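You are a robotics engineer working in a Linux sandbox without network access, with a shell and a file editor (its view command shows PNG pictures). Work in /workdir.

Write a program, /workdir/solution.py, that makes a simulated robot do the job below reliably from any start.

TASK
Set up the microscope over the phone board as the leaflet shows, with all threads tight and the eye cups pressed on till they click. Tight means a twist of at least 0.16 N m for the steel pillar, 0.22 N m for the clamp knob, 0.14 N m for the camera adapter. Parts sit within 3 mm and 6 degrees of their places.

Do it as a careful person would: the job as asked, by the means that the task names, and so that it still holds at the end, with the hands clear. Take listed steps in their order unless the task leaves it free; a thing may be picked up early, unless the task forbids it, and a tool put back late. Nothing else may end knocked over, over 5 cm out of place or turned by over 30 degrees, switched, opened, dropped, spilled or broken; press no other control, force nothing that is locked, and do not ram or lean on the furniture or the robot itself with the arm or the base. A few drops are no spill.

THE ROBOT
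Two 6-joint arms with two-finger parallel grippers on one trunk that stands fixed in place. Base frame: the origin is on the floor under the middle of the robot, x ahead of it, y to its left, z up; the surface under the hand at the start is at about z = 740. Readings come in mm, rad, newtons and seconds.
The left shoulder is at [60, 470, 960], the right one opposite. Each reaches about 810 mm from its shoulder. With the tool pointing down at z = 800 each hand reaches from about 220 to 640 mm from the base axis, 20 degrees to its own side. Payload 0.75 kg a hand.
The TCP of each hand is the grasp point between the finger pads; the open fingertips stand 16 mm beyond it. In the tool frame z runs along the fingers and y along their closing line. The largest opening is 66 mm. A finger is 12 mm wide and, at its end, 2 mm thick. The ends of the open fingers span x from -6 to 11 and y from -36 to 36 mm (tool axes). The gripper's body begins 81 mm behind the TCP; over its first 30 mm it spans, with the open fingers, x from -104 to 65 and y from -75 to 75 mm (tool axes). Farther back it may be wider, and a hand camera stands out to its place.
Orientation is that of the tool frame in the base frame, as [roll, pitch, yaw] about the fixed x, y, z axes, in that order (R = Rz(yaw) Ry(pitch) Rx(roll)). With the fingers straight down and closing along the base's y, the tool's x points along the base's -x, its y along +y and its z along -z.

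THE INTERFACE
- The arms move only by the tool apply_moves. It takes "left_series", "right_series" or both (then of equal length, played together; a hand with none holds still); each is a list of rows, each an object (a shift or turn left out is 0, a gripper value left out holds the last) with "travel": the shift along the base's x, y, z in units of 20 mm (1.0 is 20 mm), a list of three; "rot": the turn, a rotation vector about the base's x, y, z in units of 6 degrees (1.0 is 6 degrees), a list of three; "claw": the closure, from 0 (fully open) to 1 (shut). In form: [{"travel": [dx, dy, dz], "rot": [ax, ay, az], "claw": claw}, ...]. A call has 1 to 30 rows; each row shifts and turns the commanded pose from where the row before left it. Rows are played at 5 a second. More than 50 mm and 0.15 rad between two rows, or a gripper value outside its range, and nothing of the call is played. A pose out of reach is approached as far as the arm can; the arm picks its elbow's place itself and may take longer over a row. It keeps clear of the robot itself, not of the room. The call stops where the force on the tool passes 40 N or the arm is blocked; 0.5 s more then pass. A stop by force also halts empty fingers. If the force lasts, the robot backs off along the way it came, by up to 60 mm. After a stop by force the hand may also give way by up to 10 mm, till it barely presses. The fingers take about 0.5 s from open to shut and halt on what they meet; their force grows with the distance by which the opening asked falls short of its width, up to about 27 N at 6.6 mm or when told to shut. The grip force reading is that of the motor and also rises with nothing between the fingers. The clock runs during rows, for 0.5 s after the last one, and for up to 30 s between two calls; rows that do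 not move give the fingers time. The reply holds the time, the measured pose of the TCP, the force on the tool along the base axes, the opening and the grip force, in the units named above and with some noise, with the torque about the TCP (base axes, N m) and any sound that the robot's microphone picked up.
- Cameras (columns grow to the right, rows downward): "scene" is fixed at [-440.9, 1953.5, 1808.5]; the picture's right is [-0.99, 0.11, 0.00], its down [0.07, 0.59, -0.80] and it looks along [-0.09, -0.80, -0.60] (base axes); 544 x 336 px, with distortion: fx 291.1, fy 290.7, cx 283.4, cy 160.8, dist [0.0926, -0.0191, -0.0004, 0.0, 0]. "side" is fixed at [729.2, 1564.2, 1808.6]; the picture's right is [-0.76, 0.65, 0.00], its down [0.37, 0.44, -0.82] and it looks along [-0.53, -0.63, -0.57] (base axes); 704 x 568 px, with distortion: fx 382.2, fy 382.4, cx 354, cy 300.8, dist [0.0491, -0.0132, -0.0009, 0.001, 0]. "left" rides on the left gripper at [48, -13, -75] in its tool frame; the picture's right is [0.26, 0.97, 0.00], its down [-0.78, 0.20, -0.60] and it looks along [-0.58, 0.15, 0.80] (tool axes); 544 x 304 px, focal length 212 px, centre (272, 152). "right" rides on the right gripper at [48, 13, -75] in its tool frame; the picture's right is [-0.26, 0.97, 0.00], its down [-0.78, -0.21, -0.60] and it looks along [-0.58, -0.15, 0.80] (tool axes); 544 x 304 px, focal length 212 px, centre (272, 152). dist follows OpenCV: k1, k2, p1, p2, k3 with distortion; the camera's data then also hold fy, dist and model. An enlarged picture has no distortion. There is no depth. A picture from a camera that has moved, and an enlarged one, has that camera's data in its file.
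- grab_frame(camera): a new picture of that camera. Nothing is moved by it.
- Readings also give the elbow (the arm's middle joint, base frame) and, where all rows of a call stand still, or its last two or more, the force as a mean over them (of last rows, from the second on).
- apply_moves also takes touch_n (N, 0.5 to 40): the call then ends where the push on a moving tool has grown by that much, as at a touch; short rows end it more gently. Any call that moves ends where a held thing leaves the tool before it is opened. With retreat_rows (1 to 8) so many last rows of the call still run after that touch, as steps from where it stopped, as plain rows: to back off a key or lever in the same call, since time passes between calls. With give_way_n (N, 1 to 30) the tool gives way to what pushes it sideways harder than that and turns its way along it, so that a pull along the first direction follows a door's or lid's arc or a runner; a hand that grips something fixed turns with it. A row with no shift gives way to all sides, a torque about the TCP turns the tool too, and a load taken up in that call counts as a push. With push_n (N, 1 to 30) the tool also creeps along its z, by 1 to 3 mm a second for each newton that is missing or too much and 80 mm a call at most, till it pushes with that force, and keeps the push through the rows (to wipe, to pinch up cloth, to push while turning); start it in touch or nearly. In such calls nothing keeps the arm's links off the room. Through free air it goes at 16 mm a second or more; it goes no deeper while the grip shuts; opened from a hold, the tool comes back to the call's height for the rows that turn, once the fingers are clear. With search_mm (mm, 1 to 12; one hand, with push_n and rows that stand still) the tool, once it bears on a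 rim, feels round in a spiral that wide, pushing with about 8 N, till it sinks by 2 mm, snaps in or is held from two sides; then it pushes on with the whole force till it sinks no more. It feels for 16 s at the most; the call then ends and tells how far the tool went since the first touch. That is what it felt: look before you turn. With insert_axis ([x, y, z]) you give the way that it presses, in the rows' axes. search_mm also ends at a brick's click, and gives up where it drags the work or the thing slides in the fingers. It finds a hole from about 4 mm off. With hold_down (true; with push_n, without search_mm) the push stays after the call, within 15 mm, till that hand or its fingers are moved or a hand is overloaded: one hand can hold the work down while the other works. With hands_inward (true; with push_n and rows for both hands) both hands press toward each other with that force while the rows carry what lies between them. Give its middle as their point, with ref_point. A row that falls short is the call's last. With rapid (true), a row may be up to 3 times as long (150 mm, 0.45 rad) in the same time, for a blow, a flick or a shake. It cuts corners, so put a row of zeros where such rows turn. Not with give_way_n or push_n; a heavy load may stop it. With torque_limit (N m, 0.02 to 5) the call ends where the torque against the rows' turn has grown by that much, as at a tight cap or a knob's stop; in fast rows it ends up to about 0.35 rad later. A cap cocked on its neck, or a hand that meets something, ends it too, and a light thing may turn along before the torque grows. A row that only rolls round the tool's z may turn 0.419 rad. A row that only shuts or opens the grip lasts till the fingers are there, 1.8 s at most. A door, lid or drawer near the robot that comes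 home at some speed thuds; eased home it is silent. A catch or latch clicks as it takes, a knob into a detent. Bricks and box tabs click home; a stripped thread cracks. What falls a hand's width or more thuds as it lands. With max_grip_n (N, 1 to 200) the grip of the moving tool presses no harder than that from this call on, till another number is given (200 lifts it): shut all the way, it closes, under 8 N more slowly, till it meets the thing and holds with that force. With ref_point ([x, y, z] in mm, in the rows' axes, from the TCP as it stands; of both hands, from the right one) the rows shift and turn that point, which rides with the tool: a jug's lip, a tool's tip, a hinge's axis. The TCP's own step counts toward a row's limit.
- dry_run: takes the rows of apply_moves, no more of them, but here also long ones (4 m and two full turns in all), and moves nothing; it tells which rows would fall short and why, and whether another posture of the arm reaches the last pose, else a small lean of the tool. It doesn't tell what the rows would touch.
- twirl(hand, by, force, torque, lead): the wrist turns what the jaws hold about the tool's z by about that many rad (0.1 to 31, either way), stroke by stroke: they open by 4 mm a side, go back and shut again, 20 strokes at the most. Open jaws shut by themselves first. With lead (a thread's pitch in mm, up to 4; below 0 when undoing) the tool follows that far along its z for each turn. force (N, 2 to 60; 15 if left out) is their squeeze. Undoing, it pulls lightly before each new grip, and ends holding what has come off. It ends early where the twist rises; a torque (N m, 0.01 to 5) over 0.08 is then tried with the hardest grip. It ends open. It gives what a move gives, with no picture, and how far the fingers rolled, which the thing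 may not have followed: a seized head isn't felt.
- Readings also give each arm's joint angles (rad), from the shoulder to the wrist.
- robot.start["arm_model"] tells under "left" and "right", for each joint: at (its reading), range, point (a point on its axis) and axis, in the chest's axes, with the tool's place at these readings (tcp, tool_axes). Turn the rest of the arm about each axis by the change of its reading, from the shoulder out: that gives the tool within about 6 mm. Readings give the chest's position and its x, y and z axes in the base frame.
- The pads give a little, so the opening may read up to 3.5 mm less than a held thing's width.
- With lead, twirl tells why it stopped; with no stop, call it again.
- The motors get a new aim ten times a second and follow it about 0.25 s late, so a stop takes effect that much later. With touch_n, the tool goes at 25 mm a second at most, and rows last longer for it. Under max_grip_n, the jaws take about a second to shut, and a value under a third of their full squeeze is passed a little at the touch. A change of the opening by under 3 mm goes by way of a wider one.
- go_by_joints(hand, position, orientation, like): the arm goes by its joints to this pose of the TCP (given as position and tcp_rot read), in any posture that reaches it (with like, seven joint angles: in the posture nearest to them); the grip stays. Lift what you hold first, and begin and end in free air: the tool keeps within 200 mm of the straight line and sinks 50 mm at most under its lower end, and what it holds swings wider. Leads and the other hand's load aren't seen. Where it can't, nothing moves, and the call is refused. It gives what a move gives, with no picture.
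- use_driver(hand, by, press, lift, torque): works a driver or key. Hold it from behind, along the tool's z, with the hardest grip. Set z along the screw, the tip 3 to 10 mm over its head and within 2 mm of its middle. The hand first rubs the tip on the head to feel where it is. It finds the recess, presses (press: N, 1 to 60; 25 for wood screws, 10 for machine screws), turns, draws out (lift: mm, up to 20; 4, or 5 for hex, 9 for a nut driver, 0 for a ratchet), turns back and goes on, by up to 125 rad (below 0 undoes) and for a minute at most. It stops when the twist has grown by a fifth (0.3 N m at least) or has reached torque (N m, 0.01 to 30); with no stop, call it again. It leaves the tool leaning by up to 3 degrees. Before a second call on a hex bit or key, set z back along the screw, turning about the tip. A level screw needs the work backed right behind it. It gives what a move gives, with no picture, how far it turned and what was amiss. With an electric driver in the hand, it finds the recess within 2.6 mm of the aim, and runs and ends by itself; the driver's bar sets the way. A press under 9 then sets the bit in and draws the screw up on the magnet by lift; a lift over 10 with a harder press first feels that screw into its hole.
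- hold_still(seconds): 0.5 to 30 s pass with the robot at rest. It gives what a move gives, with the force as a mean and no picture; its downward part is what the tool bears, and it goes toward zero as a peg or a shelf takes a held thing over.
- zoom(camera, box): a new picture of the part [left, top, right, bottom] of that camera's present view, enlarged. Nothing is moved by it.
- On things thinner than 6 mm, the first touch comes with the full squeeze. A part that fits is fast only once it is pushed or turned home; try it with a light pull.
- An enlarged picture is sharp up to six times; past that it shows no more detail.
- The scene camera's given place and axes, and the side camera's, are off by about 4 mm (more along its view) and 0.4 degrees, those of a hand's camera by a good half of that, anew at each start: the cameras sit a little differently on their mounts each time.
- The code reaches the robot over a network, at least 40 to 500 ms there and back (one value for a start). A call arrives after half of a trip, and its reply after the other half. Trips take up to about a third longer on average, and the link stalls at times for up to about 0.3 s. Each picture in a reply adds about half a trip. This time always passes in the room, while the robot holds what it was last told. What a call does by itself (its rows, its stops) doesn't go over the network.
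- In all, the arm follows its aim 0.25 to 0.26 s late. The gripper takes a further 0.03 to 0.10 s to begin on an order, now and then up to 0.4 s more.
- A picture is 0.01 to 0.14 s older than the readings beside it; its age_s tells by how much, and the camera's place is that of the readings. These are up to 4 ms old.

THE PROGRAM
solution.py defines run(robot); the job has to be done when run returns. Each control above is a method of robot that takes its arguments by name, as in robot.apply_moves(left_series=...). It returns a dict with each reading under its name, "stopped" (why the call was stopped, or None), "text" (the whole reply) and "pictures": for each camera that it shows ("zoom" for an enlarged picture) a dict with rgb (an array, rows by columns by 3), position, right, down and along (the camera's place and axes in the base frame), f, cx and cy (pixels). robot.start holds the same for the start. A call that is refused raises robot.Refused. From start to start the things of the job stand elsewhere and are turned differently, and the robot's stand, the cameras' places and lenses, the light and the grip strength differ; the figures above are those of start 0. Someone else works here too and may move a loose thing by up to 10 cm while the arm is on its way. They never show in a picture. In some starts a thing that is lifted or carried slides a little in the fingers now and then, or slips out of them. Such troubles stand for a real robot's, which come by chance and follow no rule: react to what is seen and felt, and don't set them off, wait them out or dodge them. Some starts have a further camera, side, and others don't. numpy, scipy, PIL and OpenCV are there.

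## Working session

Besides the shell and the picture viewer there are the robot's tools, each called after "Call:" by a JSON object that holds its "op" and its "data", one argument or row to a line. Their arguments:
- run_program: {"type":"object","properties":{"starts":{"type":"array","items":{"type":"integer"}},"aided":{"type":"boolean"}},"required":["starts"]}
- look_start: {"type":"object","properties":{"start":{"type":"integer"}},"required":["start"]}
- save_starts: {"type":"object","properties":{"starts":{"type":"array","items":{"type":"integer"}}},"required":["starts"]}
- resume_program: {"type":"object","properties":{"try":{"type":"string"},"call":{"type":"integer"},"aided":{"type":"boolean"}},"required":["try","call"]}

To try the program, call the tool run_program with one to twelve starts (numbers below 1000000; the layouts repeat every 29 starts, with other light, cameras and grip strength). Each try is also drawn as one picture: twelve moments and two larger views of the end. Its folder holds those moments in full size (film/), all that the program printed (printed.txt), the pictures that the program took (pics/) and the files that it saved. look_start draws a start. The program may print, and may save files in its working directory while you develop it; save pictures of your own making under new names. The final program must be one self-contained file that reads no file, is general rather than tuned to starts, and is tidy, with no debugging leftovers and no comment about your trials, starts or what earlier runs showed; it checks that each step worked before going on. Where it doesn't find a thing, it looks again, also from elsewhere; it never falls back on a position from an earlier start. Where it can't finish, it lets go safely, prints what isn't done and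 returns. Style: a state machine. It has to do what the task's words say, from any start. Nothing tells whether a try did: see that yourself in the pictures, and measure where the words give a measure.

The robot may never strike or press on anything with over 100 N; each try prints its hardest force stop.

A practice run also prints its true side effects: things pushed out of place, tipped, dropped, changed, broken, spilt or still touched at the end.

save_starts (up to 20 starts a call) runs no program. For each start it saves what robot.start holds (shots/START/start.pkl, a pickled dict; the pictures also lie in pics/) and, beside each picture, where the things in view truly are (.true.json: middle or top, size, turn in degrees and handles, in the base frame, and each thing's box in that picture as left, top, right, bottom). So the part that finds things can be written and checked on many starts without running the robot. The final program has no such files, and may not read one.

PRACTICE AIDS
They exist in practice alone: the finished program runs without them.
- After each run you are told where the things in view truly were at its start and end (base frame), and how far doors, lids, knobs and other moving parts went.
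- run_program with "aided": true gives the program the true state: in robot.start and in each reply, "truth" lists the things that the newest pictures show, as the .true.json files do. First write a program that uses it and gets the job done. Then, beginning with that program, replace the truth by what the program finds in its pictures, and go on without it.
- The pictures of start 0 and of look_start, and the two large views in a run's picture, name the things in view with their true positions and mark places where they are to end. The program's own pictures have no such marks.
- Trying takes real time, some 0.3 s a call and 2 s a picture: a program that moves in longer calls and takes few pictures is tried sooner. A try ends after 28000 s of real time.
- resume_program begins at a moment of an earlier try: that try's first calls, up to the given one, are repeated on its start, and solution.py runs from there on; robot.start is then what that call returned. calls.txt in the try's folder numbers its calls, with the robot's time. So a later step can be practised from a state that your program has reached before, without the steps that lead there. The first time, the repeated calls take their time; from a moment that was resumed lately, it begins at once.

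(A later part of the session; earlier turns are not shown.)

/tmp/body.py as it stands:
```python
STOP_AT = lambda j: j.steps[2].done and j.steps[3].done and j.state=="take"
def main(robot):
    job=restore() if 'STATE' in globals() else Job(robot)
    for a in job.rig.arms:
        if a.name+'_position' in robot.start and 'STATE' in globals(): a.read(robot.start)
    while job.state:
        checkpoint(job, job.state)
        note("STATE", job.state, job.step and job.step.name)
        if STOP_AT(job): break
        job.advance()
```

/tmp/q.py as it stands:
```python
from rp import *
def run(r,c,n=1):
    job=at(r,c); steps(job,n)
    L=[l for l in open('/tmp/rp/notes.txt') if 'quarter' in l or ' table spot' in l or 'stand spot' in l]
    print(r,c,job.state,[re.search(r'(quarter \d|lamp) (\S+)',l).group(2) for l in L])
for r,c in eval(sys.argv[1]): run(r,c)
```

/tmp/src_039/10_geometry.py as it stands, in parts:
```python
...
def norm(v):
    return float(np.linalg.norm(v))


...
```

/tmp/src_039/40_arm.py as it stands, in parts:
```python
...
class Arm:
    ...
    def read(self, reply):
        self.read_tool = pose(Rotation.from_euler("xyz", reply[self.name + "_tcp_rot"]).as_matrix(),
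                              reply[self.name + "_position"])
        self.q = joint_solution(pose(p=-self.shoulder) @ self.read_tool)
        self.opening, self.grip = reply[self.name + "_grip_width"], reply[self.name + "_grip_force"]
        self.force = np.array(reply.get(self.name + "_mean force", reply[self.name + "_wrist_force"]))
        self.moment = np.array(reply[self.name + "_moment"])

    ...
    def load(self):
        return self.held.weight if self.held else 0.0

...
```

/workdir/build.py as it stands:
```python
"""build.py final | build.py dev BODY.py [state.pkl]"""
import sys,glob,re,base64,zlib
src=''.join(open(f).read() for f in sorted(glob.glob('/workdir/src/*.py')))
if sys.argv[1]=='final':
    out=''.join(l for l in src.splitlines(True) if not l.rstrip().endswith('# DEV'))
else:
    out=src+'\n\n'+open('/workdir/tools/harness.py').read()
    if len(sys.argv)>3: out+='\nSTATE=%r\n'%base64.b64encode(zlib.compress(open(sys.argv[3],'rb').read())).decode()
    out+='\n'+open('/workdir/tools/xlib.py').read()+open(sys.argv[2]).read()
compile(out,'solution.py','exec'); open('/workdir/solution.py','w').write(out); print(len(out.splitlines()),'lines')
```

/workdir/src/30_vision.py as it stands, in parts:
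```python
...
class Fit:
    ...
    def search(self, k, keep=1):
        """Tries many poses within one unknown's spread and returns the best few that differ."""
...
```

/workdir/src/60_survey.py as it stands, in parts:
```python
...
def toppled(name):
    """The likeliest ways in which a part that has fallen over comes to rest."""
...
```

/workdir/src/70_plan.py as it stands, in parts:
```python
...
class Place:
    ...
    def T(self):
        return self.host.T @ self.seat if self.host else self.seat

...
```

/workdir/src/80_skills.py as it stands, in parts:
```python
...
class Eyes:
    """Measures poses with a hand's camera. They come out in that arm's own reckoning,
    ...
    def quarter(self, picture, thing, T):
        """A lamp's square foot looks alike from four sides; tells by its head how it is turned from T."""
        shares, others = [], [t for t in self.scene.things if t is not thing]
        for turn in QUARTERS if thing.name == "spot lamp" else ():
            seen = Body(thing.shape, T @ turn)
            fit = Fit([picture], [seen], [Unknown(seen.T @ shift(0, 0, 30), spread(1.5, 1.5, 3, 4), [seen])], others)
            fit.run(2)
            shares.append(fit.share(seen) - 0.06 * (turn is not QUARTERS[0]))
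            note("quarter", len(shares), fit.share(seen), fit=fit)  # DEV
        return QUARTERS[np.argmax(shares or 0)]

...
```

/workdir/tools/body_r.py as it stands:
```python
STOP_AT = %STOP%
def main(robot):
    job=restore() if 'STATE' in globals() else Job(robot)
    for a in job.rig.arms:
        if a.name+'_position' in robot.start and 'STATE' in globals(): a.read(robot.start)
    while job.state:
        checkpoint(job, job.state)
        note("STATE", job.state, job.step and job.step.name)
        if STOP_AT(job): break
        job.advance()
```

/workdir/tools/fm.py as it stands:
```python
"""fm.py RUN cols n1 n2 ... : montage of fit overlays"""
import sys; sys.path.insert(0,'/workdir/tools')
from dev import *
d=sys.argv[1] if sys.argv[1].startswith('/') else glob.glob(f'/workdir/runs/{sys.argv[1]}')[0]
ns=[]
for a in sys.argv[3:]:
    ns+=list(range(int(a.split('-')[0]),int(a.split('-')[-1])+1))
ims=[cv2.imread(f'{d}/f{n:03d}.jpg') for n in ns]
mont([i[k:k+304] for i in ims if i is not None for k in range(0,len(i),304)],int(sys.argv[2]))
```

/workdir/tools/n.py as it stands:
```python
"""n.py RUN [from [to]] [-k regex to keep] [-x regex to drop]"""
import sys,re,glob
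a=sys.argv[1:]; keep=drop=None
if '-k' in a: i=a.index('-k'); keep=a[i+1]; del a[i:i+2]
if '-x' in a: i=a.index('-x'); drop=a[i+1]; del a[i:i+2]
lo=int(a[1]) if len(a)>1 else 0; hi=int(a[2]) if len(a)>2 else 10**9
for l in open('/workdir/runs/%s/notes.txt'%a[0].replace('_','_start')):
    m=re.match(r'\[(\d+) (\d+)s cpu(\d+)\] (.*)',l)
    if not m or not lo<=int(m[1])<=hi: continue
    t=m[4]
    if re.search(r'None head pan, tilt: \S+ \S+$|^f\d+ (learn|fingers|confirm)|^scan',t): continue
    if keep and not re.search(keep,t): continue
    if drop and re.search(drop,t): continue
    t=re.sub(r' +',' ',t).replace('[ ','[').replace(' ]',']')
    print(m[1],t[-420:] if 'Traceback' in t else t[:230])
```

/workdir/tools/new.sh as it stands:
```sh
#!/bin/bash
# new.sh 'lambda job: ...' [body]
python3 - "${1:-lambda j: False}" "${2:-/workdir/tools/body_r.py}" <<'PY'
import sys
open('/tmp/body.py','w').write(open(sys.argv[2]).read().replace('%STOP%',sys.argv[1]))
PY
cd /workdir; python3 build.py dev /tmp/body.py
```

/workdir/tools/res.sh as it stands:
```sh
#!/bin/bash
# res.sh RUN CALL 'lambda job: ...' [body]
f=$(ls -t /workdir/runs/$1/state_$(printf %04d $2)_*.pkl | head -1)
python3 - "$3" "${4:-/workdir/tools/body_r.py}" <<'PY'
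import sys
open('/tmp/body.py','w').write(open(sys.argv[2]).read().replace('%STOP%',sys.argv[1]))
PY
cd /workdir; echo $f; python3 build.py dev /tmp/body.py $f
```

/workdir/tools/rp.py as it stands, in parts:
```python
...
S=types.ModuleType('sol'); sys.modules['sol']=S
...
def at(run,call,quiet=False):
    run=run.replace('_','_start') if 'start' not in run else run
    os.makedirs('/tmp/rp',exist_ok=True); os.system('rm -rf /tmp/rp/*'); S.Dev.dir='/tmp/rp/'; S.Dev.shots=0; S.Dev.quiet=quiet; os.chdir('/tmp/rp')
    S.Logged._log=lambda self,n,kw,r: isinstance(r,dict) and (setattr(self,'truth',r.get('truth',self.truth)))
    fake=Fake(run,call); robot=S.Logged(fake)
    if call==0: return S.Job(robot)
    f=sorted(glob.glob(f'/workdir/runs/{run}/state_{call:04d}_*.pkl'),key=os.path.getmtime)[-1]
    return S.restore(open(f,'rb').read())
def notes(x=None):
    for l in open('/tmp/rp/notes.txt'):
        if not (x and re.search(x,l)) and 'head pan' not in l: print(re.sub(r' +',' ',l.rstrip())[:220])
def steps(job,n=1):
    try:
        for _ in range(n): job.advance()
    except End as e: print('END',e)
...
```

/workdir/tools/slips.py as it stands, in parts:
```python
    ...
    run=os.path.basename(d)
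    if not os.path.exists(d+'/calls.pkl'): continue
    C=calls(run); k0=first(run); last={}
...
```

```bash
cd /workdir && (tools/py /tmp/q.py "[('038_8',c) for c in (212,241,242,267,268,292)]+[('038_11',c) for c in (172,198,199,224,225,277)]+[('038_15',c) for c in (194,226,227,252,253,291)]+[('038_2',c) for c in (192,308,309,338,339,366)]+[('038_10',c) for c in (195,221,222,253,254,276,279,309)]+[('038_12',c) for c in (202,227,255,256,284,285,313)]" 2>&1 | grep -v '^END' | grep -v '\[\]')
```

```text
038_8 212 hover ['0.85', '0.86', '0.53', '0.66', '0.70']
038_8 241 plan ['0.72', '0.71', '0.42', '0.54', '0.60']
038_8 242 hover ['0.83']
038_8 267 plan ['0.78', '0.77', '0.54', '0.55', '0.58']
038_8 268 hover ['0.85', '0.86', '0.57', '0.66', '0.70']
038_8 292 plan ['0.79', '0.79', '0.47', '0.53', '0.65']
038_11 172 hover ['0.83', '0.83', '0.57', '0.62', '0.69']
038_11 198 plan ['0.77', '0.77', '0.40', '0.56', '0.61']
038_11 199 hover ['0.86']
038_11 224 plan ['0.80', '0.80', '0.52', '0.58', '0.59']
038_11 225 hover ['0.75', '0.75', '0.48', '0.55', '0.65']
038_11 277 plan ['0.77', '0.77', '0.42', '0.59', '0.69']
038_15 194 hover ['0.79', '0.79', '0.54', '0.60', '0.65']
038_15 226 plan ['0.68', '0.66', '0.38', '0.50', '0.55']
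038_15 227 hover ['0.86']
038_15 252 plan ['0.79', '0.79', '0.47', '0.52', '0.49']
038_15 253 hover ['0.81', '0.80', '0.50', '0.62', '0.76']
038_15 291 plan ['0.81', '0.80', '0.43', '0.57', '0.73']
038_2 192 hover ['0.86', '0.86', '0.54', '0.65', '0.79']
038_2 308 plan ['0.82', '0.81', '0.43', '0.57', '0.75']
038_2 309 hover ['0.88']
038_2 338 plan ['0.83', '0.83', '0.53', '0.60', '0.59']
038_2 339 hover ['0.83', '0.84', '0.61', '0.62', '0.74']
038_2 366 plan ['0.82', '0.83', '0.48', '0.64', '0.74']
038_10 195 hover ['0.82', '0.82', '0.54', '0.61', '0.66']
038_10 221 plan ['0.75', '0.75', '0.41', '0.55', '0.62']
038_10 222 hover ['0.83']
038_10 253 plan ['0.83', '0.83', '0.33', '0.42', '0.41']
038_10 254 hover ['0.90', '0.87', '0.60', '0.66', '0.73']
038_10 276 plan ['0.77', '0.78', '0.52', '0.61', '0.71']
038_10 279 hover ['0.82', '0.82', '0.47', '0.39', '0.58']
038_10 309 plan ['0.83', '0.83', '0.37', '0.31', '0.60']
038_12 202 hover ['0.81', '0.81', '0.43', '0.37', '0.55']
038_12 227 hover ['0.87', '0.87', '0.54', '0.62', '0.69']
038_12 255 plan ['0.75', '0.75', '0.45', '0.55', '0.65']
038_12 256 hover ['0.86']
038_12 284 plan ['0.80', '0.80', '0.49', '0.58', '0.54']
038_12 285 hover ['0.86', '0.86', '0.52', '0.64', '0.80']
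038_12 313 plan ['0.79', '0.80', '0.42', '0.54', '0.72']
```

```bash
cd /workdir && sed -i 's/fit.share(seen) - 0.06 \* (turn/fit.share(seen) - 0.02 * (turn/' src/80_skills.py && cat > /tmp/q2.py <<'E'
from rp import *
for c in eval(sys.argv[2]):
    job=at(sys.argv[1],c); steps(job,1)
    for l in open('/tmp/rp/notes.txt'):
        if re.search('SUSPECTS|IDENT',l): print(re.sub(r'array|np.float64| +',' ',l.rstrip())[:200])
    print(job.state)
E
time tools/py /tmp/q2.py 042_19 "[296,383,487,570,658]"; tools/py - <<'E'
from rp import *
for n in S.HOLDS: print(n,[ (T[2,:3].round(2).tolist()) for T in S.toppled(n)])
E
```

```text
[311 0s cpu10] SUSPECTS [( ([ 560.75, -112.31, 764.93]),  (0.83)), ( ([606.12, -95.28, 772.47]),  (0.28))] [([563.0, -109.0, 767.0], 20.0, 77, [743.0, 791.0]), ([503.0, -4.0, 798.0], -90.0, 0, [758.0,
[320 0s cpu15] IDENTIFIED [( ([ 558.74, -112.36, 766.68]),  ([-0.96, -0.01, 0.28]),  (0.82))] [([563.0, -109.0, 767.0], 20.0, 77, [743.0, 791.0]), ([503.0, -4.0, 798.0], -90.0, 0, [758.0, 839.0])]
plan
END call 405: go_by_joints
[397 0s cpu22] SUSPECTS [( ([ 563.76, -116.4 , 766.28]),  (0.61)), ( ([518.24, 4.78, 766.28]),  (0.36))] [([563.0, -109.0, 767.0], 20.0, 77, [743.0, 791.0]), ([503.0, -4.0, 798.0], -90.0, 0, [758.0, 8
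seek
[503 0s cpu33] SUSPECTS [( ([ 560.58, -112.15, 767.19]),  (0.8)), ( ([ 603.92, -118.84, 770.14]),  (0.2))] [([563.0, -109.0, 767.0], 20.0, 77, [743.0, 791.0]), ([503.0, -4.0, 798.0], -90.0, 0, [758.0,
[512 0s cpu36] IDENTIFIED [( ([ 558.11, -112.17, 767.58]),  ([-0.97, 0. , 0.25]),  (0.83))] [([563.0, -109.0, 767.0], 20.0, 77, [743.0, 791.0]), ([503.0, -4.0, 798.0], -90.0, 0, [758.0, 839.0])]
plan
[585 0s cpu45] SUSPECTS [( ([ 558.88, -110.71, 766.29]),  (0.77))] [([563.0, -109.0, 767.0], 20.0, 77, [743.0, 791.0]), ([503.0, -4.0, 798.0], -90.0, 0, [758.0, 839.0])]
[594 0s cpu49] IDENTIFIED [( ([ 557.14, -111.82, 765.99]),  ([-0.99, 0.04, 0.15]),  (0.73))] [([563.0, -109.0, 767.0], 20.0, 77, [743.0, 791.0]), ([503.0, -4.0, 798.0], -90.0, 0, [758.0, 839.0])]
plan
[674 0s cpu59] SUSPECTS [( ([ 559.07, -112.69, 767.72]),  (0.76)), ( ([ 604.55, -111.53, 770.38]),  (0.39))] [([563.0, -109.0, 767.0], 20.0, 77, [743.0, 791.0]), ([503.0, -4.0, 798.0], -90.0, 0, [758.
[683 0s cpu62] IDENTIFIED [( ([ 557.92, -112.2 , 767.72]),  ([-0.99, -0.07, 0.14]),  (0.64))] [([563.0, -109.0, 767.0], 20.0, 77, [743.0, 791.0]), ([503.0, -4.0, 798.0], -90.0, 0, [758.0, 839.0])]
plan
stage mat [[-0.0, 0.0, -1.0]]
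phone board [[0.0, 0.02, -1.0]]
spot lamp [[0.04, 1.0, 0.06], [0.04, -1.0, 0.06], [0.51, 0.86, 0.08], [0.51, -0.86, 0.08], [0.99, 0.0, 0.1], [0.84, 0.54, 0.08], [0.84, -0.54, 0.08]]
steel pillar [[0.0, 1.0, -0.07]]
red collar [[-0.79, 0.61, -0.0]]
focus arm [[-0.09, -0.51, 0.86], [0.0, 1.0, 0.0], [-0.0, -1.0, 0.0], [-1.0, 0.0, 0.0], [0.06, 0.0, -1.0]]
brass washer []
clamp knob [[0.0, 0.77, 0.63], [-0.56, 0.83, 0.0], [-0.0, 0.0, -1.0]]
microscope head [[0.96, 0.0, 0.26], [0.84, 0.43, 0.34], [0.76, -0.55, 0.35], [-1.0, 0.0, 0.0], [-0.58, 0.81, 0.0], [-0.58, -0.81, -0.0], [0.51, 0.8, 0.33], [-0.2, 0.0, -0.98]]
camera adapter [[-1.0, -0.08, 0.0], [-0.0, 0.0, -1.0]]
blue camera [[0.83, 0.56, 0.0], [-0.0, 0.0, -1.0]]
eyepiece [[0.71, -0.71, 0.01], [-0.0, 0.0, -1.0]]
eye cup [[-0.99, 0.0, 0.16], [-0.0, 0.0, -1.0]]
real	0m47.987s
user	1m2.948s
sys	0m0.358s
```

```bash
cd /workdir && python3 tools/n.py 038_16 449 455 -x 'found|confirm|suspect' | cut -c1-160 | head -12; bash tools/res.sh 038_start16 452 'lambda j: j.steps[7].done and j.state=="take" or j.mishaps>3'
```

```text
449 close 32.00 32 33.40
450 lifted lag [-0.94 -5.14 2.35 8.14 -1.76 -7.27] [2.1 4.2 -6.]
451 f108 hand focus arm 1 0 0.81 [0.83 0.1 0.19 0.15 -3.3 0.19] open 32.20
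451 STATE hover focus arm
451 sights [0. 0. 0. 0. 0. 19.83 0. 22.74 0.]
452 REPLY apply_moves stopped in row 15 (right hand): the held thing left the tool; the commanded pose is now the measured one stopped in row 15 (right hand): t
452 TROUBLE hover the right arm was stopped: stopped in row 15 (right hand): the held thing left the tool; the commanded pose is now the measured one
452 STATE recover focus arm
454 STATE inspect focus arm
/workdir/runs/038_start16/state_0452_recover.pkl
3135 lines
```

Call:
{"op": "resume_program", "data": {
  "try": "038_start16",
  "call": 452,
  "aided": true
}}

```text
start 16: the program ran to its end; ended at 1146 s after 202 calls; force stops 0; side effects: none; picture: runs/043_start16/film.png
truly, at the start (base frame, mm): stage mat middle [269.0, 44.0, 745.0], turned -13.0 degrees; phone board middle [276.0, 255.0, 754.0], turned -121.0 degrees; red collar middle [684.0, 226.0, 752.0], turned -157.0 degrees; focus arm middle [427.0, 251.0, 760.0], turned -50.0 degrees; brass washer middle [274.0, -30.0, 742.0], turned -99.0 degrees; microscope head middle [535.0, -228.0, 804.0], turned -90.0 degrees; eyepiece middle [614.0, -245.0, 765.0], turned 134.0 degrees; eyepiece middle [267.0, -126.0, 765.0], turned 109.0 degrees; blue camera middle [420.0, -521.0, 767.0], turned -105.0 degrees; spot lamp middle [372.0, -311.0, 748.0], turned 44.0 degrees; spot lamp middle [540.0, -441.0, 751.0], turned -41.0 degrees; steel pillar middle [288.0, 139.0, 826.0], turned -50.0 degrees; clamp knob middle [361.0, 73.0, 751.0], turned 2.0 degrees; eye cup middle [619.0, -329.0, 748.0], turned 49.0 degrees; eye cup middle [409.0, -217.0, 748.0], turned 169.0 degrees; camera adapter middle [307.0, -213.0, 757.0], turned -129.0 degrees
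truly, at the end (base frame, mm): stage mat middle [453.0, -66.0, 763.0], turned -91.0 degrees; phone board middle [453.0, -66.0, 768.0], turned -91.0 degrees; red collar middle [542.0, -67.0, 866.0], turned 158.0 degrees; focus arm middle [490.0, -66.0, 898.0], turned -91.0 degrees; brass washer middle [541.0, -67.0, 921.0], turned 125.0 degrees; microscope head middle [535.0, -228.0, 804.0], turned -90.0 degrees; eyepiece middle [614.0, -245.0, 765.0], turned 134.0 degrees; eyepiece middle [267.0, -126.0, 765.0], turned 109.0 degrees; blue camera middle [420.0, -521.0, 767.0], turned -105.0 degrees; spot lamp middle [451.0, -127.0, 798.0], turned 92.0 degrees; spot lamp middle [452.0, 5.0, 798.0], turned 93.0 degrees; steel pillar middle [542.0, -67.0, 845.0], turned -20.0 degrees; clamp knob middle [361.0, 73.0, 751.0], turned 2.0 degrees; eye cup middle [619.0, -329.0, 748.0], turned 49.0 degrees; eye cup middle [468.0, -294.0, 748.0], turned 174.0 degrees; camera adapter middle [307.0, -213.0, 757.0], turned -129.0 degrees
```

```bash
cd /workdir && python3 tools/n.py 043_16 -k 'STATE|SUSP|IDENT|plan|TROUBLE|CHECK| table' -x 'stand|STATE (plan|put|hover|take|release)' | sed 's/array//g; s/np.float64//g' | cut -c1-230 | head -50; python3 tools/n.py 038_16 -k 'lamp' -x 'confirm|suspect|STATE'| cut -c1-200 | head -50
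```

```text
452 STATE recover focus arm
454 STATE seek focus arm
469 SUSPECTS [(([546.22, -79.49, 789.18]), (0.23))] [([256.0, 279.0, 767.0], 131.0, 16, [734.0, 799.0])]
500 SUSPECTS [(([522.72, -60.09, 790.59]), (0.12)), (([681.64, 64.6 , 775.65]), (0.21))] [([256.0, 279.0, 767.0], 131.0, 16, [734.0, 799.0])]
553 SUSPECTS [(([261.78, 280.98, 767.06]), (0.89)), (([730.64, -244.13, 779.99]), (0.18)), (([775.95, 151.86, 773.35]), (0.18)), (([792.25, -212.97, 758.25]), (0.04))] [([256
564 IDENTIFIED [(([262.23, 280.1 , 766.92]), ([-0.05, 0.28, 0.96]), (0.91)), (([293.51, 313.81, 811.89]), ([-0.84, 0.52, -0.15]), (0.26))] [([256.0, 279.0, 767.0], 131.0, 16, [734.0, 799.0])]
564 STATE clear focus arm
564 plan focus arm left tilt -25 hold 53 total 14.81 pick 0.25 put 0.94 stop 11 [327.53 17.71 740.]
567 f088 table focus arm 0.91 [-0.07 -0.61 -0.17 -0.2 0.31 -0.11]
582 f091 table focus arm 0.90 [-0.04 -0.67 -0.18 -0.21 0.24 -0.2]
582 plan focus arm right tilt 32 hold 6 total 1.58 pick 0.58 put 0.79 stop 0 [549.62 -63.99 878.3]
587 f092 table focus arm 0.78 [0.73 0.63 0.21 0.18 0.04 -0.05]
615 STATE check focus arm
616 CHECK focus arm [-0.31 -0.15 1.08 0.07 -0.39 -0.58] [([490.0, -66.0, 898.0], -91.0, 1, [877.0, 918.0])]
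616 STATE review focus arm
616 STATE inspect phone board
622 CHECK phone board [0.26 0.35 -0.17 0.6 0.07 -0.03] [([453.0, -66.0, 768.0], -91.0, 0, [766.0, 771.0])]
622 plan brass washer right tilt 32 hold 6 total 6.14 pick 3.21 put 1.30 stop 0 [549.98 -64.48 918.3]
626 f103 table brass washer 0.90 [0.4 0.69 0.73 0.13 0.2 -0.]
653 STATE check brass washer
654 CHECK brass washer [-0.2 -0.12 -0.33 0.03 -0.82 0.] [([541.0, -67.0, 921.0], 125.0, 1, [918.0, 923.0])]
654 plan clamp knob right tilt 45 hold 6 total 4.61 pick 1.17 put 3.03 stop 0 [549.69 -64.46 923.3]
106 found lamp holder [518.38 -408.97 740.43] 6195.48 0.76
106 found clamp knob [368.03 74.35 740.03] 2370.36 0.82
106 found spot lamp [348.77 -283.7 747.1] 1861.61 0.79
106 found spot lamp [572.38 -405.7 743.27] 905.05 0.57
168 plan spot lamp right tilt 60 hold 51 total 6.76 pick 4.58 put 1.45 stop 0 [460.08 3.27 758.7]
173 f064 table spot lamp 0.64 [2.54 4.25 -0.49 2.79 0.86 -4.01]
181 f065 hand spot lamp 1 0 0.63 [0.18 0.7 1.97 3.07 0.03 0.61] open 12.40
181 f066 hand spot lamp 3 0 0.62 [0.24 0.64 2.09 3.73 -0.26 0.57] open 12.40
185 f067 hand spot lamp 1 0 0.66 [-0.15 -3.37 0.18 -3.06 0.03 0.51] open 12.40
185 f068 hand spot lamp 3 0 0.67 [-0.36 -4.66 0.4 -4.18 0.18 0.41] open 12.40
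195 f070 hand spot lamp 1 0 0.64 [-0.15 -1.29 0.19 -0.93 -0.07 0.3] open 12.30
195 f071 hand spot lamp 3 0 0.65 [-0.23 -1.77 0.29 -1.21 -0.06 0.24] open 12.30
207 f073 stand spot lamp 0.55 0.78 of 57 arm [0.47 0. 0.61 0.02 -0.23 -0.08] play [-0.14 0.64 -0.23 -0.64 0.17 0.51] swivel []
207 CHECK spot lamp [-0.14 0.64 -0.23 -0.64 0.17 0.51] [([453.0, 6.0, 798.0], 93.0, 0, [758.0, 839.0])]
207 plan spot lamp right tilt 50 hold 70 total 4.27 pick 2.36 put 1.41 stop 0 [461.03 -129.94 758.7]
210 f074 table spot lamp 0.85 [0.16 -0.96 0.28 -1.18 0.14 -4.1]
217 f075 hand spot lamp 1 0 0.83 [0.17 -0.04 1.16 -0.04 -0.29 -0.12] open 12.40
220 f076 hand spot lamp 1 0 0.81 [-0.33 2.12 0.32 1.72 0.5 0.48] open 12.40
231 f078 stand spot lamp 0.83 0.83 of 50 arm [-0.05 -0.26 0.29 -0.08 0.07 -0.07] play [-0.43 0.1 0.6 0.27 0.34 0.19] swivel []
231 CHECK spot lamp [-0.43 0.1 0.6 0.27 0.34 0.19] [([453.0, 6.0, 798.0], 93.0, 0, [758.0, 839.0])]
```

```bash
cd /workdir && cat tools/checks.py; ls runs/043_start16 | grep -v '^f[0-9]\|^state\|^survey'; tools/py /tmp/q.py "[('038_16',168),('038_16',206)]"; python3 tools/fm.py 038_start16 2 64 73; ls runs/038_start16/state_0[01]* | sed 's/.*state_//' | tr '\n' ' '
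```

```text
"""checks.py GLOB: statistics of the CHECK lines"""
import re,sys,glob,numpy as np,collections
np.set_printoptions(precision=2,suppress=True,linewidth=170)
D=collections.defaultdict(list)
for g in sys.argv[1:]:
  for f in glob.glob(f'/workdir/runs/{g}/notes.txt'):
    for l in open(f):
        m=re.search(r'CHECK ([a-z ]+) \[([^\]]*)\]',l)
        if m: D[m.group(1)].append([float(x) for x in m.group(2).split()])
for k,v in D.items():
    v=np.array(v); print('%-16s'%k,len(v),'mean',v.mean(0),'sd',v.std(0),'max',abs(v).max(0))
calls.pkl
calls.txt
film
film.png
moves.pkl
notes.txt
pics
printed.txt
solution.py
In the state 'take': the spot lamp is not where it was.
038_16 168 recover ['0.64', '0.65', '0.66', '0.75', '0.50']
In the state 'check': the spot lamp does not seem to sit right.
038_16 206 recover ['0.55', '0.56', '0.67', '0.80', '0.44']
0000_find_base.pkl 0007_calibrate.pkl 0059_survey.pkl 0106_clear.pkl 0106_plan.pkl 0106_take.pkl 0116_hover.pkl 0119_put.pkl 0124_release.pkl 0126_check.pkl 0127_plan.pkl 0127_take.pkl 0141_hover.pkl 0144_put.pkl 0165_release.pkl 0167_check.pkl 0168_plan.pkl 0168_take.pkl 0181_hover.pkl 0185_put.pkl 
```

View /tmp/m.png

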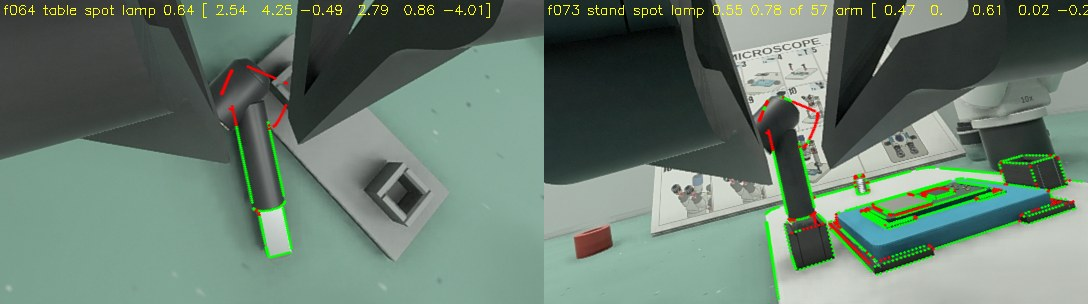

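```bash
cd /workdir && cat > tools/verdict.py <<'E'
"""verdict.py GLOB..: last true pose of each part near each target (aided runs)"""
import glob,pickle,sys,re,numpy as np
def calls(d):
    out=[]
    with open(d+'/calls.pkl','rb') as f:
        while True:
            try: out.append(pickle.load(f))
            except EOFError: return out
# name, middle relative to the base's middle, yaw (None: round), period
T=[('stage mat',(-15,0,763),-90,180),('phone board',(-15,0,768.3),-90,360),('spot lamp',(-15,61,798),-90,360),('spot lamp',(-15,-61,798),90,360),
('steel pillar',(75,0,844.6),None,0),('red collar',(75,0,866),None,0),('focus arm',(22.5,0,898),-90,360),('brass washer',(75,0,921),None,0),('clamp knob',(75,0,934),None,0),
('microscope head',(-23,0,916),-90,360),('camera adapter',(-2.6,0,979),None,0),('blue camera',(-2.6,0,1003),None,0),('eyepiece',(-58.8,31.2,973.3),None,0),('eyepiece',(-58.8,-31.2,973.3),None,0),
('eye cup',(-74.2,31.2,995.3),None,0),('eye cup',(-74.2,-31.2,995.3),None,0)]
for g in sys.argv[1:]:
  for d in sorted(glob.glob('/workdir/runs/'+g.replace('_','_start'))):
    seen=[(k,x) for k,c in enumerate(calls(d)) if isinstance(c[2],dict) for x in c[2].get('truth',[])]
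    bs=[x for k,x in seen if x['name']=='microscope base']
    if not bs: print(d,'no truth'); continue
    b=np.array(bs[-1]['centre']); out=[]; n=seen[-1][0]
    for name,p,yaw,per in T:
        want=np.r_[b[:2],0]+p; a=np.radians(bs[-1]['yaw']+90); want[:2]=b[:2]+np.array([[np.cos(a),-np.sin(a)],[np.sin(a),np.cos(a)]])@p[:2]
        twin=sum(t[0]==name for t in T)>1
        c=[(k,x) for k,x in seen if x['name']==name and (not twin or np.linalg.norm(np.array(x['centre'])-want)<25)]
        if not c: out.append(f'{name[-6:]}:NONE'); continue
        k,x=c[-1]; e=np.array(x['centre'])-want; dy=0 if yaw is None else (x['yaw']-yaw-np.degrees(a)+per/2)%per-per/2
        bad=np.linalg.norm(e)>3 or abs(dy)>5
        if bad or '-v' in sys.argv or np.linalg.norm(e)>2.2: out.append(f"{'BAD ' if bad else ''}{name[-6:]} {np.round(e,1).tolist()} {dy:.0f} (call -{n-k})")
    print(d.split('/')[-1],'base yaw %.0f'%(bs[-1]['yaw']+90),'|',' | '.join(out))
E
python3 tools/verdict.py 038_8 -v; python3 tools/verdict.py '037_*' '038_8' 038_11 038_15 038_2 038_10 038_12
```

```text
038_start8 base yaw 0 | ge mat [1.0, -1.0, 0.0] 0 (call -0) |  board [1.0, -1.0, -0.3] -1 (call -0) | t lamp [1.0, 0.0, 0.0] 1 (call -0) | t lamp [0.0, -1.0, 0.0] 1 (call -0) | pillar [0.0, -1.0, 0.4] 0 (call -0) | collar [1.0, -1.0, -1.0] 0 (call -0) | us arm [0.5, -1.0, 0.0] 0 (call -0) | washer [1.0, -1.0, -1.0] 0 (call -0) | p knob [0.0, -1.0, 0.0] 0 (call -0) | BAD e head [-3.0, -2.0, -2.0] 0 (call -0) | dapter [-0.4, -2.0, 0.0] 0 (call -0) | camera [-0.4, -1.0, 0.0] 0 (call -0) | epiece [-0.2, -2.2, -1.3] 0 (call -0) | epiece [-0.2, -1.8, -1.3] 0 (call -0) | ye cup [-0.8, -2.2, -0.3] 0 (call -0) | ye cup [-0.8, -1.8, -0.3] 0 (call -0)
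037_start0 base yaw 0 | BAD e head [-3.0, 1.0, -2.0] -1 (call -0) | epiece [-1.2, 2.2, -0.3] 0 (call -0) | ye cup [-1.8, 2.2, -0.3] 0 (call -0)
/workdir/runs/037_start1 no truth
/workdir/runs/037_start13 no truth
/workdir/runs/037_start3 no truth
/workdir/runs/037_start4 no truth
/workdir/runs/037_start5 no truth
037_start6 base yaw -1 | BAD e head [-4.0, 0.6, -1.0] 1 (call -0)
037_start7 base yaw 0 | t lamp [-1.0, -2.0, 0.0] 0 (call -0) | pillar [-1.0, -2.0, 0.4] 0 (call -0) | collar [-1.0, -2.0, -1.0] 0 (call -0) | washer [-1.0, -2.0, -1.0] 0 (call -0) | p knob [-1.0, -2.0, 0.0] 0 (call -0) | BAD e head [-4.0, -2.0, -2.0] 0 (call -0) | dapter [-1.4, -2.0, 0.0] 0 (call -0) | epiece [-1.2, -2.2, -0.3] 0 (call -0) | ye cup [-1.8, -2.2, -0.3] 0 (call -0) | ye cup [-1.8, -1.8, -0.3] 0 (call -0)
038_start8 base yaw 0 | BAD e head [-3.0, -2.0, -2.0] 0 (call -0) | epiece [-0.2, -2.2, -1.3] 0 (call -0) | epiece [-0.2, -1.8, -1.3] 0 (call -0) | ye cup [-0.8, -2.2, -0.3] 0 (call -0)
/workdir/runs/038_start11 no truth
/workdir/runs/038_start15 no truth
/workdir/runs/038_start2 no truth
/workdir/runs/038_start10 no truth
038_start12 base yaw -1 | BAD e head [-3.0, 1.6, -2.0] 1 (call -0)
```

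```bash
cd /workdir && tools/py - <<'E'
p='/workdir/tools/verdict.py'; s=open(p).read()
s=s.replace("(-23,0,916)","(-26.3,0,914.2)").replace("(-58.8,31.2,973.3)","(-59.3,31.2,972.6)").replace("(-58.8,-31.2,973.3)","(-59.3,-31.2,972.6)").replace("-74.2","-75.2").replace("995.3","995")
s=s.replace("""    bs=[x for k,x in seen if x['name']=='microscope base']
""","""    last=lambda n:[x for k,x in seen if x['name']==n][-1]
    if not seen: continue
    pl,mt=np.array(last('steel pillar')['centre']),last('stage mat'); a=np.radians((mt['yaw']+180)%180-90)*0
    bs=[dict(centre=pl-75*np.array([np.cos(a),np.sin(a),0]),yaw=np.degrees(np.arctan2(*(pl-mt['centre'])[1::-1]))-90)]
    a=np.radians(bs[0]['yaw']+90); bs[0]['centre']=pl-75*np.array([np.cos(a),np.sin(a),0])
""")
open(p,'w').write(s)
E
python3 tools/verdict.py '037_*' '038_8' 038_11 038_15 038_2 038_10 038_12
```

```text
037_start0 base yaw -1 | 
037_start1 base yaw -1 | 
037_start13 base yaw -1 | 
037_start3 base yaw -1 | 
037_start4 base yaw -1 | epiece [-0.4, -2.2, 0.4] 0 (call -0)
037_start5 base yaw -1 | 
037_start6 base yaw -1 | 
037_start7 base yaw -1 | 
038_start8 base yaw 0 | 
038_start11 base yaw 0 | 
038_start15 base yaw 0 | 
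038_start2 base yaw -1 | 
038_start10 base yaw -1 | 
038_start12 base yaw -1 | dapter [0.6, 2.1, 0.0] 0 (call -0) | camera [0.6, 2.1, 0.0] 0 (call -0)
```

```bash
cd /workdir
bash tools/new.sh 'lambda j: False' tools/body_f.py
```

```text
3154 lines
```

Call:
{"op": "run_program", "data": {
  "starts": [1,4,12,18],
  "aided": true
}}

```text
start 1: the program ran to its end; ended at 1267 s after 833 calls; force stops 0; side effects: none; picture: runs/044_start1/film.png
truly, at the start (base frame, mm): stage mat middle [476.0, 348.0, 745.0], turned -14.0 degrees; phone board middle [276.0, 257.0, 754.0], turned -103.0 degrees; red collar middle [627.0, -41.0, 752.0], turned -75.0 degrees; focus arm middle [433.0, 202.0, 760.0], turned 138.0 degrees; brass washer middle [307.0, 52.0, 742.0], turned -41.0 degrees; microscope head middle [285.0, -430.0, 804.0], turned -155.0 degrees; eyepiece middle [443.0, -451.0, 765.0], turned -107.0 degrees; eyepiece middle [518.0, -251.0, 765.0], turned 56.0 degrees; blue camera middle [435.0, -348.0, 767.0], turned 66.0 degrees; spot lamp middle [576.0, -490.0, 748.0], turned -18.0 degrees; spot lamp middle [625.0, -269.0, 748.0], turned -127.0 degrees; steel pillar middle [607.0, 152.0, 826.0], turned -114.0 degrees; clamp knob middle [282.0, -43.0, 751.0], turned 76.0 degrees; eye cup middle [244.0, -230.0, 748.0], turned -53.0 degrees; eye cup middle [534.0, -312.0, 748.0], turned 171.0 degrees; camera adapter middle [625.0, -376.0, 757.0], turned -175.0 degrees
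truly, at the end (base frame, mm): stage mat middle [452.0, -114.0, 763.0], turned 90.0 degrees; phone board middle [427.0, -49.0, 764.0], turned -90.0 degrees; red collar middle [462.0, -613.0, 752.0], turned 150.0 degrees; focus arm middle [433.0, 202.0, 760.0], turned 138.0 degrees; brass washer middle [307.0, 52.0, 742.0], turned -41.0 degrees; microscope head middle [285.0, -430.0, 804.0], turned -155.0 degrees; eyepiece middle [443.0, -451.0, 765.0], turned -107.0 degrees; eyepiece middle [518.0, -251.0, 765.0], turned 56.0 degrees; blue camera middle [435.0, -348.0, 767.0], turned 66.0 degrees; spot lamp middle [576.0, -490.0, 748.0], turned -18.0 degrees; spot lamp middle [452.0, -53.0, 798.0], turned -89.0 degrees; steel pillar middle [607.0, 152.0, 826.0], turned -114.0 degrees; clamp knob middle [282.0, -43.0, 751.0], turned 76.0 degrees; eye cup middle [244.0, -230.0, 748.0], turned -53.0 degrees; eye cup middle [534.0, -312.0, 748.0], turned 171.0 degrees; camera adapter middle [625.0, -376.0, 757.0], turned -175.0 degrees
In the state 'hover': the right arm was stopped: stopped in row 9 (right hand): the held thing left the tool; the commanded pose is now the measured one.
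In the state 'plan': no way was found to bring the phone board to its place.
In the state 'take': something is in the right hand's way.
In the state 'take': something is in the left hand's way.
In the state 'take': something is in the left hand's way.
In the state 'take': the fingers did not close on the part.
In the state 'take': the fingers did not close on the part.
In the state 'take': the left arm was stopped: stopped in row 1 (left hand): the held thing left the tool; the commanded pose is now the measured one.
In the state 'put': the spot lamp does not go in.
In the state 'hover': test drop.
In the state 'plan': no way was found to bring the phone board to its place.
In the state 'plan': no way was found to bring the phone board to its place.
In the state 'plan': no way was found to bring the phone board to its place.
In the state 'plan': no way was found to bring the phone board to its place.
In the state 'plan': no way was found to bring the phone board to its place.
In the state 'plan': no way was found to bring the phone board to its place.
In the state 'plan': no way was found to bring the phone board to its place.
In the state 'plan': no way was found to bring the phone board to its place.
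b.state=='give_up' and not job.leg.arm.held:
                                    ^^^^^^^^^^^
AttributeError: 'NoneType' object has no attribute 'arm'

start 4: the program ran to its end; ended at 2578 s after 1228 calls; force stops 0; side effects: none; picture: runs/044_start4/film.png
truly, at the start (base frame, mm): stage mat middle [463.0, 407.0, 745.0], turned -106.0 degrees; phone board middle [340.0, 138.0, 754.0], turned -86.0 degrees; red collar middle [477.0, 70.0, 752.0], turned -71.0 degrees; focus arm middle [579.0, 198.0, 760.0], turned -9.0 degrees; brass washer middle [344.0, 273.0, 742.0], turned 18.0 degrees; microscope head middle [641.0, -230.0, 804.0], turned -21.0 degrees; eyepiece middle [324.0, -454.0, 765.0], turned 3.0 degrees; eyepiece middle [322.0, -254.0, 765.0], turned 67.0 degrees; blue camera middle [667.0, -469.0, 767.0], turned -96.0 degrees; spot lamp middle [699.0, -376.0, 748.0], turned 180.0 degrees; spot lamp middle [626.0, -365.0, 748.0], turned -120.0 degrees; steel pillar middle [607.0, 78.0, 826.0], turned -147.0 degrees; clamp knob middle [550.0, 362.0, 751.0], turned -27.0 degrees; eye cup middle [514.0, -259.0, 748.0], turned 68.0 degrees; eye cup middle [361.0, -372.0, 748.0], turned -153.0 degrees; camera adapter middle [496.0, -495.0, 757.0], turned -144.0 degrees
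truly, at the end (base frame, mm): stage mat middle [433.0, -211.0, 745.0], turned -91.0 degrees; phone board middle [340.0, 138.0, 754.0], turned -86.0 degrees; red collar middle [477.0, 70.0, 752.0], turned -71.0 degrees; focus arm middle [579.0, 198.0, 760.0], turned -9.0 degrees; brass washer middle [344.0, 273.0, 742.0], turned 18.0 degrees; microscope head middle [641.0, -230.0, 804.0], turned -21.0 degrees; eyepiece middle [324.0, -454.0, 765.0], turned 3.0 degrees; eyepiece middle [322.0, -254.0, 765.0], turned 67.0 degrees; blue camera middle [667.0, -469.0, 767.0], turned -96.0 degrees; spot lamp middle [699.0, -376.0, 748.0], turned 180.0 degrees; spot lamp middle [626.0, -365.0, 748.0], turned -120.0 degrees; steel pillar middle [607.0, 78.0, 826.0], turned -147.0 degrees; clamp knob middle [550.0, 362.0, 751.0], turned -27.0 degrees; eye cup middle [519.0, -261.0, 748.0], turned 65.0 degrees; eye cup middle [361.0, -372.0, 748.0], turned -153.0 degrees; camera adapter middle [496.0, -495.0, 757.0], turned -144.0 degrees
In the state 'hover': test drop.
In the state 'hover': the right arm was stopped: stopped in row 5 (right hand): the held thing left the tool; the commanded pose is now the measured one.
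In the state 'take': the stage mat is not where it was.
In the state 'take': the stage mat slipped out.
In the state 'hover': the right arm was stopped: stopped in row 30 (right hand): the held thing left the tool; the commanded pose is now the measured one.
In the state 'take': the fingers did not close on the part.
In the state 'hover': the right arm was stopped: stopped in row 11 (right hand): the held thing left the tool; the commanded pose is now the measured one.
In the state 'hover': the right arm was stopped: stopped in row 8 (right hand): the held thing left the tool; the commanded pose is now the measured one.

start 12: the program ran to its end; ended at 3446 s after 1677 calls; force stops 0; side effects: none; picture: runs/044_start12/film.png
truly, at the start (base frame, mm): stage mat middle [352.0, 155.0, 745.0], turned -85.0 degrees; phone board middle [314.0, 289.0, 754.0], turned -87.0 degrees; red collar middle [569.0, 329.0, 752.0], turned -156.0 degrees; focus arm middle [493.0, 237.0, 760.0], turned 89.0 degrees; brass washer middle [450.0, 70.0, 742.0], turned 17.0 degrees; microscope head middle [540.0, -250.0, 804.0], turned -168.0 degrees; eyepiece middle [368.0, -349.0, 765.0], turned 0.0 degrees; eyepiece middle [371.0, 22.0, 765.0], turned 91.0 degrees; blue camera middle [381.0, -489.0, 767.0], turned -100.0 degrees; spot lamp middle [290.0, -456.0, 748.0], turned 29.0 degrees; spot lamp middle [450.0, -355.0, 748.0], turned -41.0 degrees; steel pillar middle [623.0, 79.0, 826.0], turned -149.0 degrees; clamp knob middle [623.0, 149.0, 751.0], turned 64.0 degrees; eye cup middle [366.0, -158.0, 748.0], turned -91.0 degrees; eye cup middle [343.0, -102.0, 748.0], turned 72.0 degrees; camera adapter middle [412.0, -267.0, 757.0], turned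 -129.0 degrees
truly, at the end (base frame, mm): stage mat middle [529.0, -516.0, 745.0], turned 121.0 degrees; phone board middle [314.0, 289.0, 754.0], turned -87.0 degrees; red collar middle [569.0, 329.0, 752.0], turned -156.0 degrees; focus arm middle [493.0, 237.0, 760.0], turned 89.0 degrees; brass washer middle [450.0, 70.0, 742.0], turned 17.0 degrees; microscope head middle [540.0, -250.0, 804.0], turned -168.0 degrees; eyepiece middle [368.0, -349.0, 765.0], turned 0.0 degrees; eyepiece middle [371.0, 22.0, 765.0], turned 91.0 degrees; blue camera middle [381.0, -489.0, 767.0], turned -100.0 degrees; spot lamp middle [290.0, -456.0, 748.0], turned 29.0 degrees; spot lamp middle [450.0, -355.0, 748.0], turned -41.0 degrees; steel pillar middle [300.0, 50.0, 826.0], turned 106.0 degrees; clamp knob middle [623.0, 149.0, 751.0], turned 64.0 degrees; eye cup middle [366.0, -158.0, 748.0], turned -91.0 degrees; eye cup middle [343.0, -102.0, 748.0], turned 72.0 degrees; camera adapter middle [412.0, -267.0, 757.0], turned -129.0 degrees
In the state 'hover': test drop.
In the state 'take': the fingers did not close on the part.
In the state 'take': the stage mat is not where it was.
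In the state 'take': the stage mat slipped out.
In the state 'take': the stage mat is not where it was.
In the state 'take': the fingers did not close on the part.
In the state 'take': the stage mat is not where it was.
In the state 'take': the fingers did not close on the part.

start 18: the program ran to its end; ended at 2672 s after 1437 calls; force stops 0; side effects: none; picture: runs/044_start18/film.png
truly, at the start (base frame, mm): stage mat middle [357.0, 54.0, 745.0], turned 114.0 degrees; phone board middle [255.0, 132.0, 754.0], turned -79.0 degrees; red collar middle [535.0, 219.0, 752.0], turned 1.0 degrees; focus arm middle [414.0, 249.0, 760.0], turned 84.0 degrees; brass washer middle [246.0, 216.0, 742.0], turned 1.0 degrees; microscope head middle [556.0, -285.0, 804.0], turned -60.0 degrees; eyepiece middle [275.0, -528.0, 765.0], turned -126.0 degrees; eyepiece middle [458.0, -281.0, 765.0], turned 180.0 degrees; blue camera middle [246.0, -403.0, 767.0], turned -84.0 degrees; spot lamp middle [384.0, -530.0, 748.0], turned -79.0 degrees; spot lamp middle [655.0, -450.0, 748.0], turned -140.0 degrees; steel pillar middle [279.0, -91.0, 826.0], turned 110.0 degrees; clamp knob middle [322.0, 338.0, 751.0], turned 11.0 degrees; eye cup middle [263.0, -21.0, 748.0], turned 9.0 degrees; eye cup middle [260.0, -260.0, 748.0], turned 50.0 degrees; camera adapter middle [233.0, -333.0, 757.0], turned 97.0 degrees
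truly, at the end (base frame, mm): stage mat middle [453.0, -115.0, 763.0], turned -90.0 degrees; phone board middle [453.0, -114.0, 768.0], turned -90.0 degrees; red collar middle [535.0, 219.0, 752.0], turned 1.0 degrees; focus arm middle [414.0, 249.0, 760.0], turned 84.0 degrees; brass washer middle [246.0, 216.0, 742.0], turned 1.0 degrees; microscope head middle [556.0, -285.0, 804.0], turned -60.0 degrees; eyepiece middle [275.0, -528.0, 765.0], turned -126.0 degrees; eyepiece middle [458.0, -281.0, 765.0], turned 180.0 degrees; blue camera middle [246.0, -403.0, 767.0], turned -84.0 degrees; spot lamp middle [453.0, -176.0, 798.0], turned 89.0 degrees; spot lamp middle [453.0, -54.0, 798.0], turned -90.0 degrees; steel pillar middle [630.0, -22.0, 763.0], turned 139.0 degrees; clamp knob middle [322.0, 338.0, 751.0], turned 11.0 degrees; eye cup middle [263.0, -21.0, 748.0], turned 9.0 degrees; eye cup middle [260.0, -260.0, 748.0], turned 50.0 degrees; camera adapter middle [233.0, -333.0, 757.0], turned 97.0 degrees
In the state 'hover': test drop.
In the state 'take': the stage mat slipped out.
In the state 'take': the stage mat is not where it was.
In the state 'take': the stage mat is not where it was.
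In the state 'hover': test drop.
In the state 'hover': test drop.
In the state 'hover': test drop.
In the state 'seek': the spot lamp was not found again.
In the state 'hover': test drop.
In the state 'seek': the steel pillar was not found again.
In the state 'plan': no way was found to bring the steel pillar to its place.
In the state 'plan': no way was found to bring the steel pillar to its place.
In the state 'plan': no way was found to bring the steel pillar to its place.
In the state 'plan': no way was found to bring the steel pillar to its place.
In the state 'plan': no way was found to bring the steel pillar to its place.
In the state 'plan': no way was found to bring the steel pillar to its place.
b.state=='give_up' and not job.leg.arm.held:
                                    ^^^^^^^^^^^
AttributeError: 'NoneType' object has no attribute 'arm'
```

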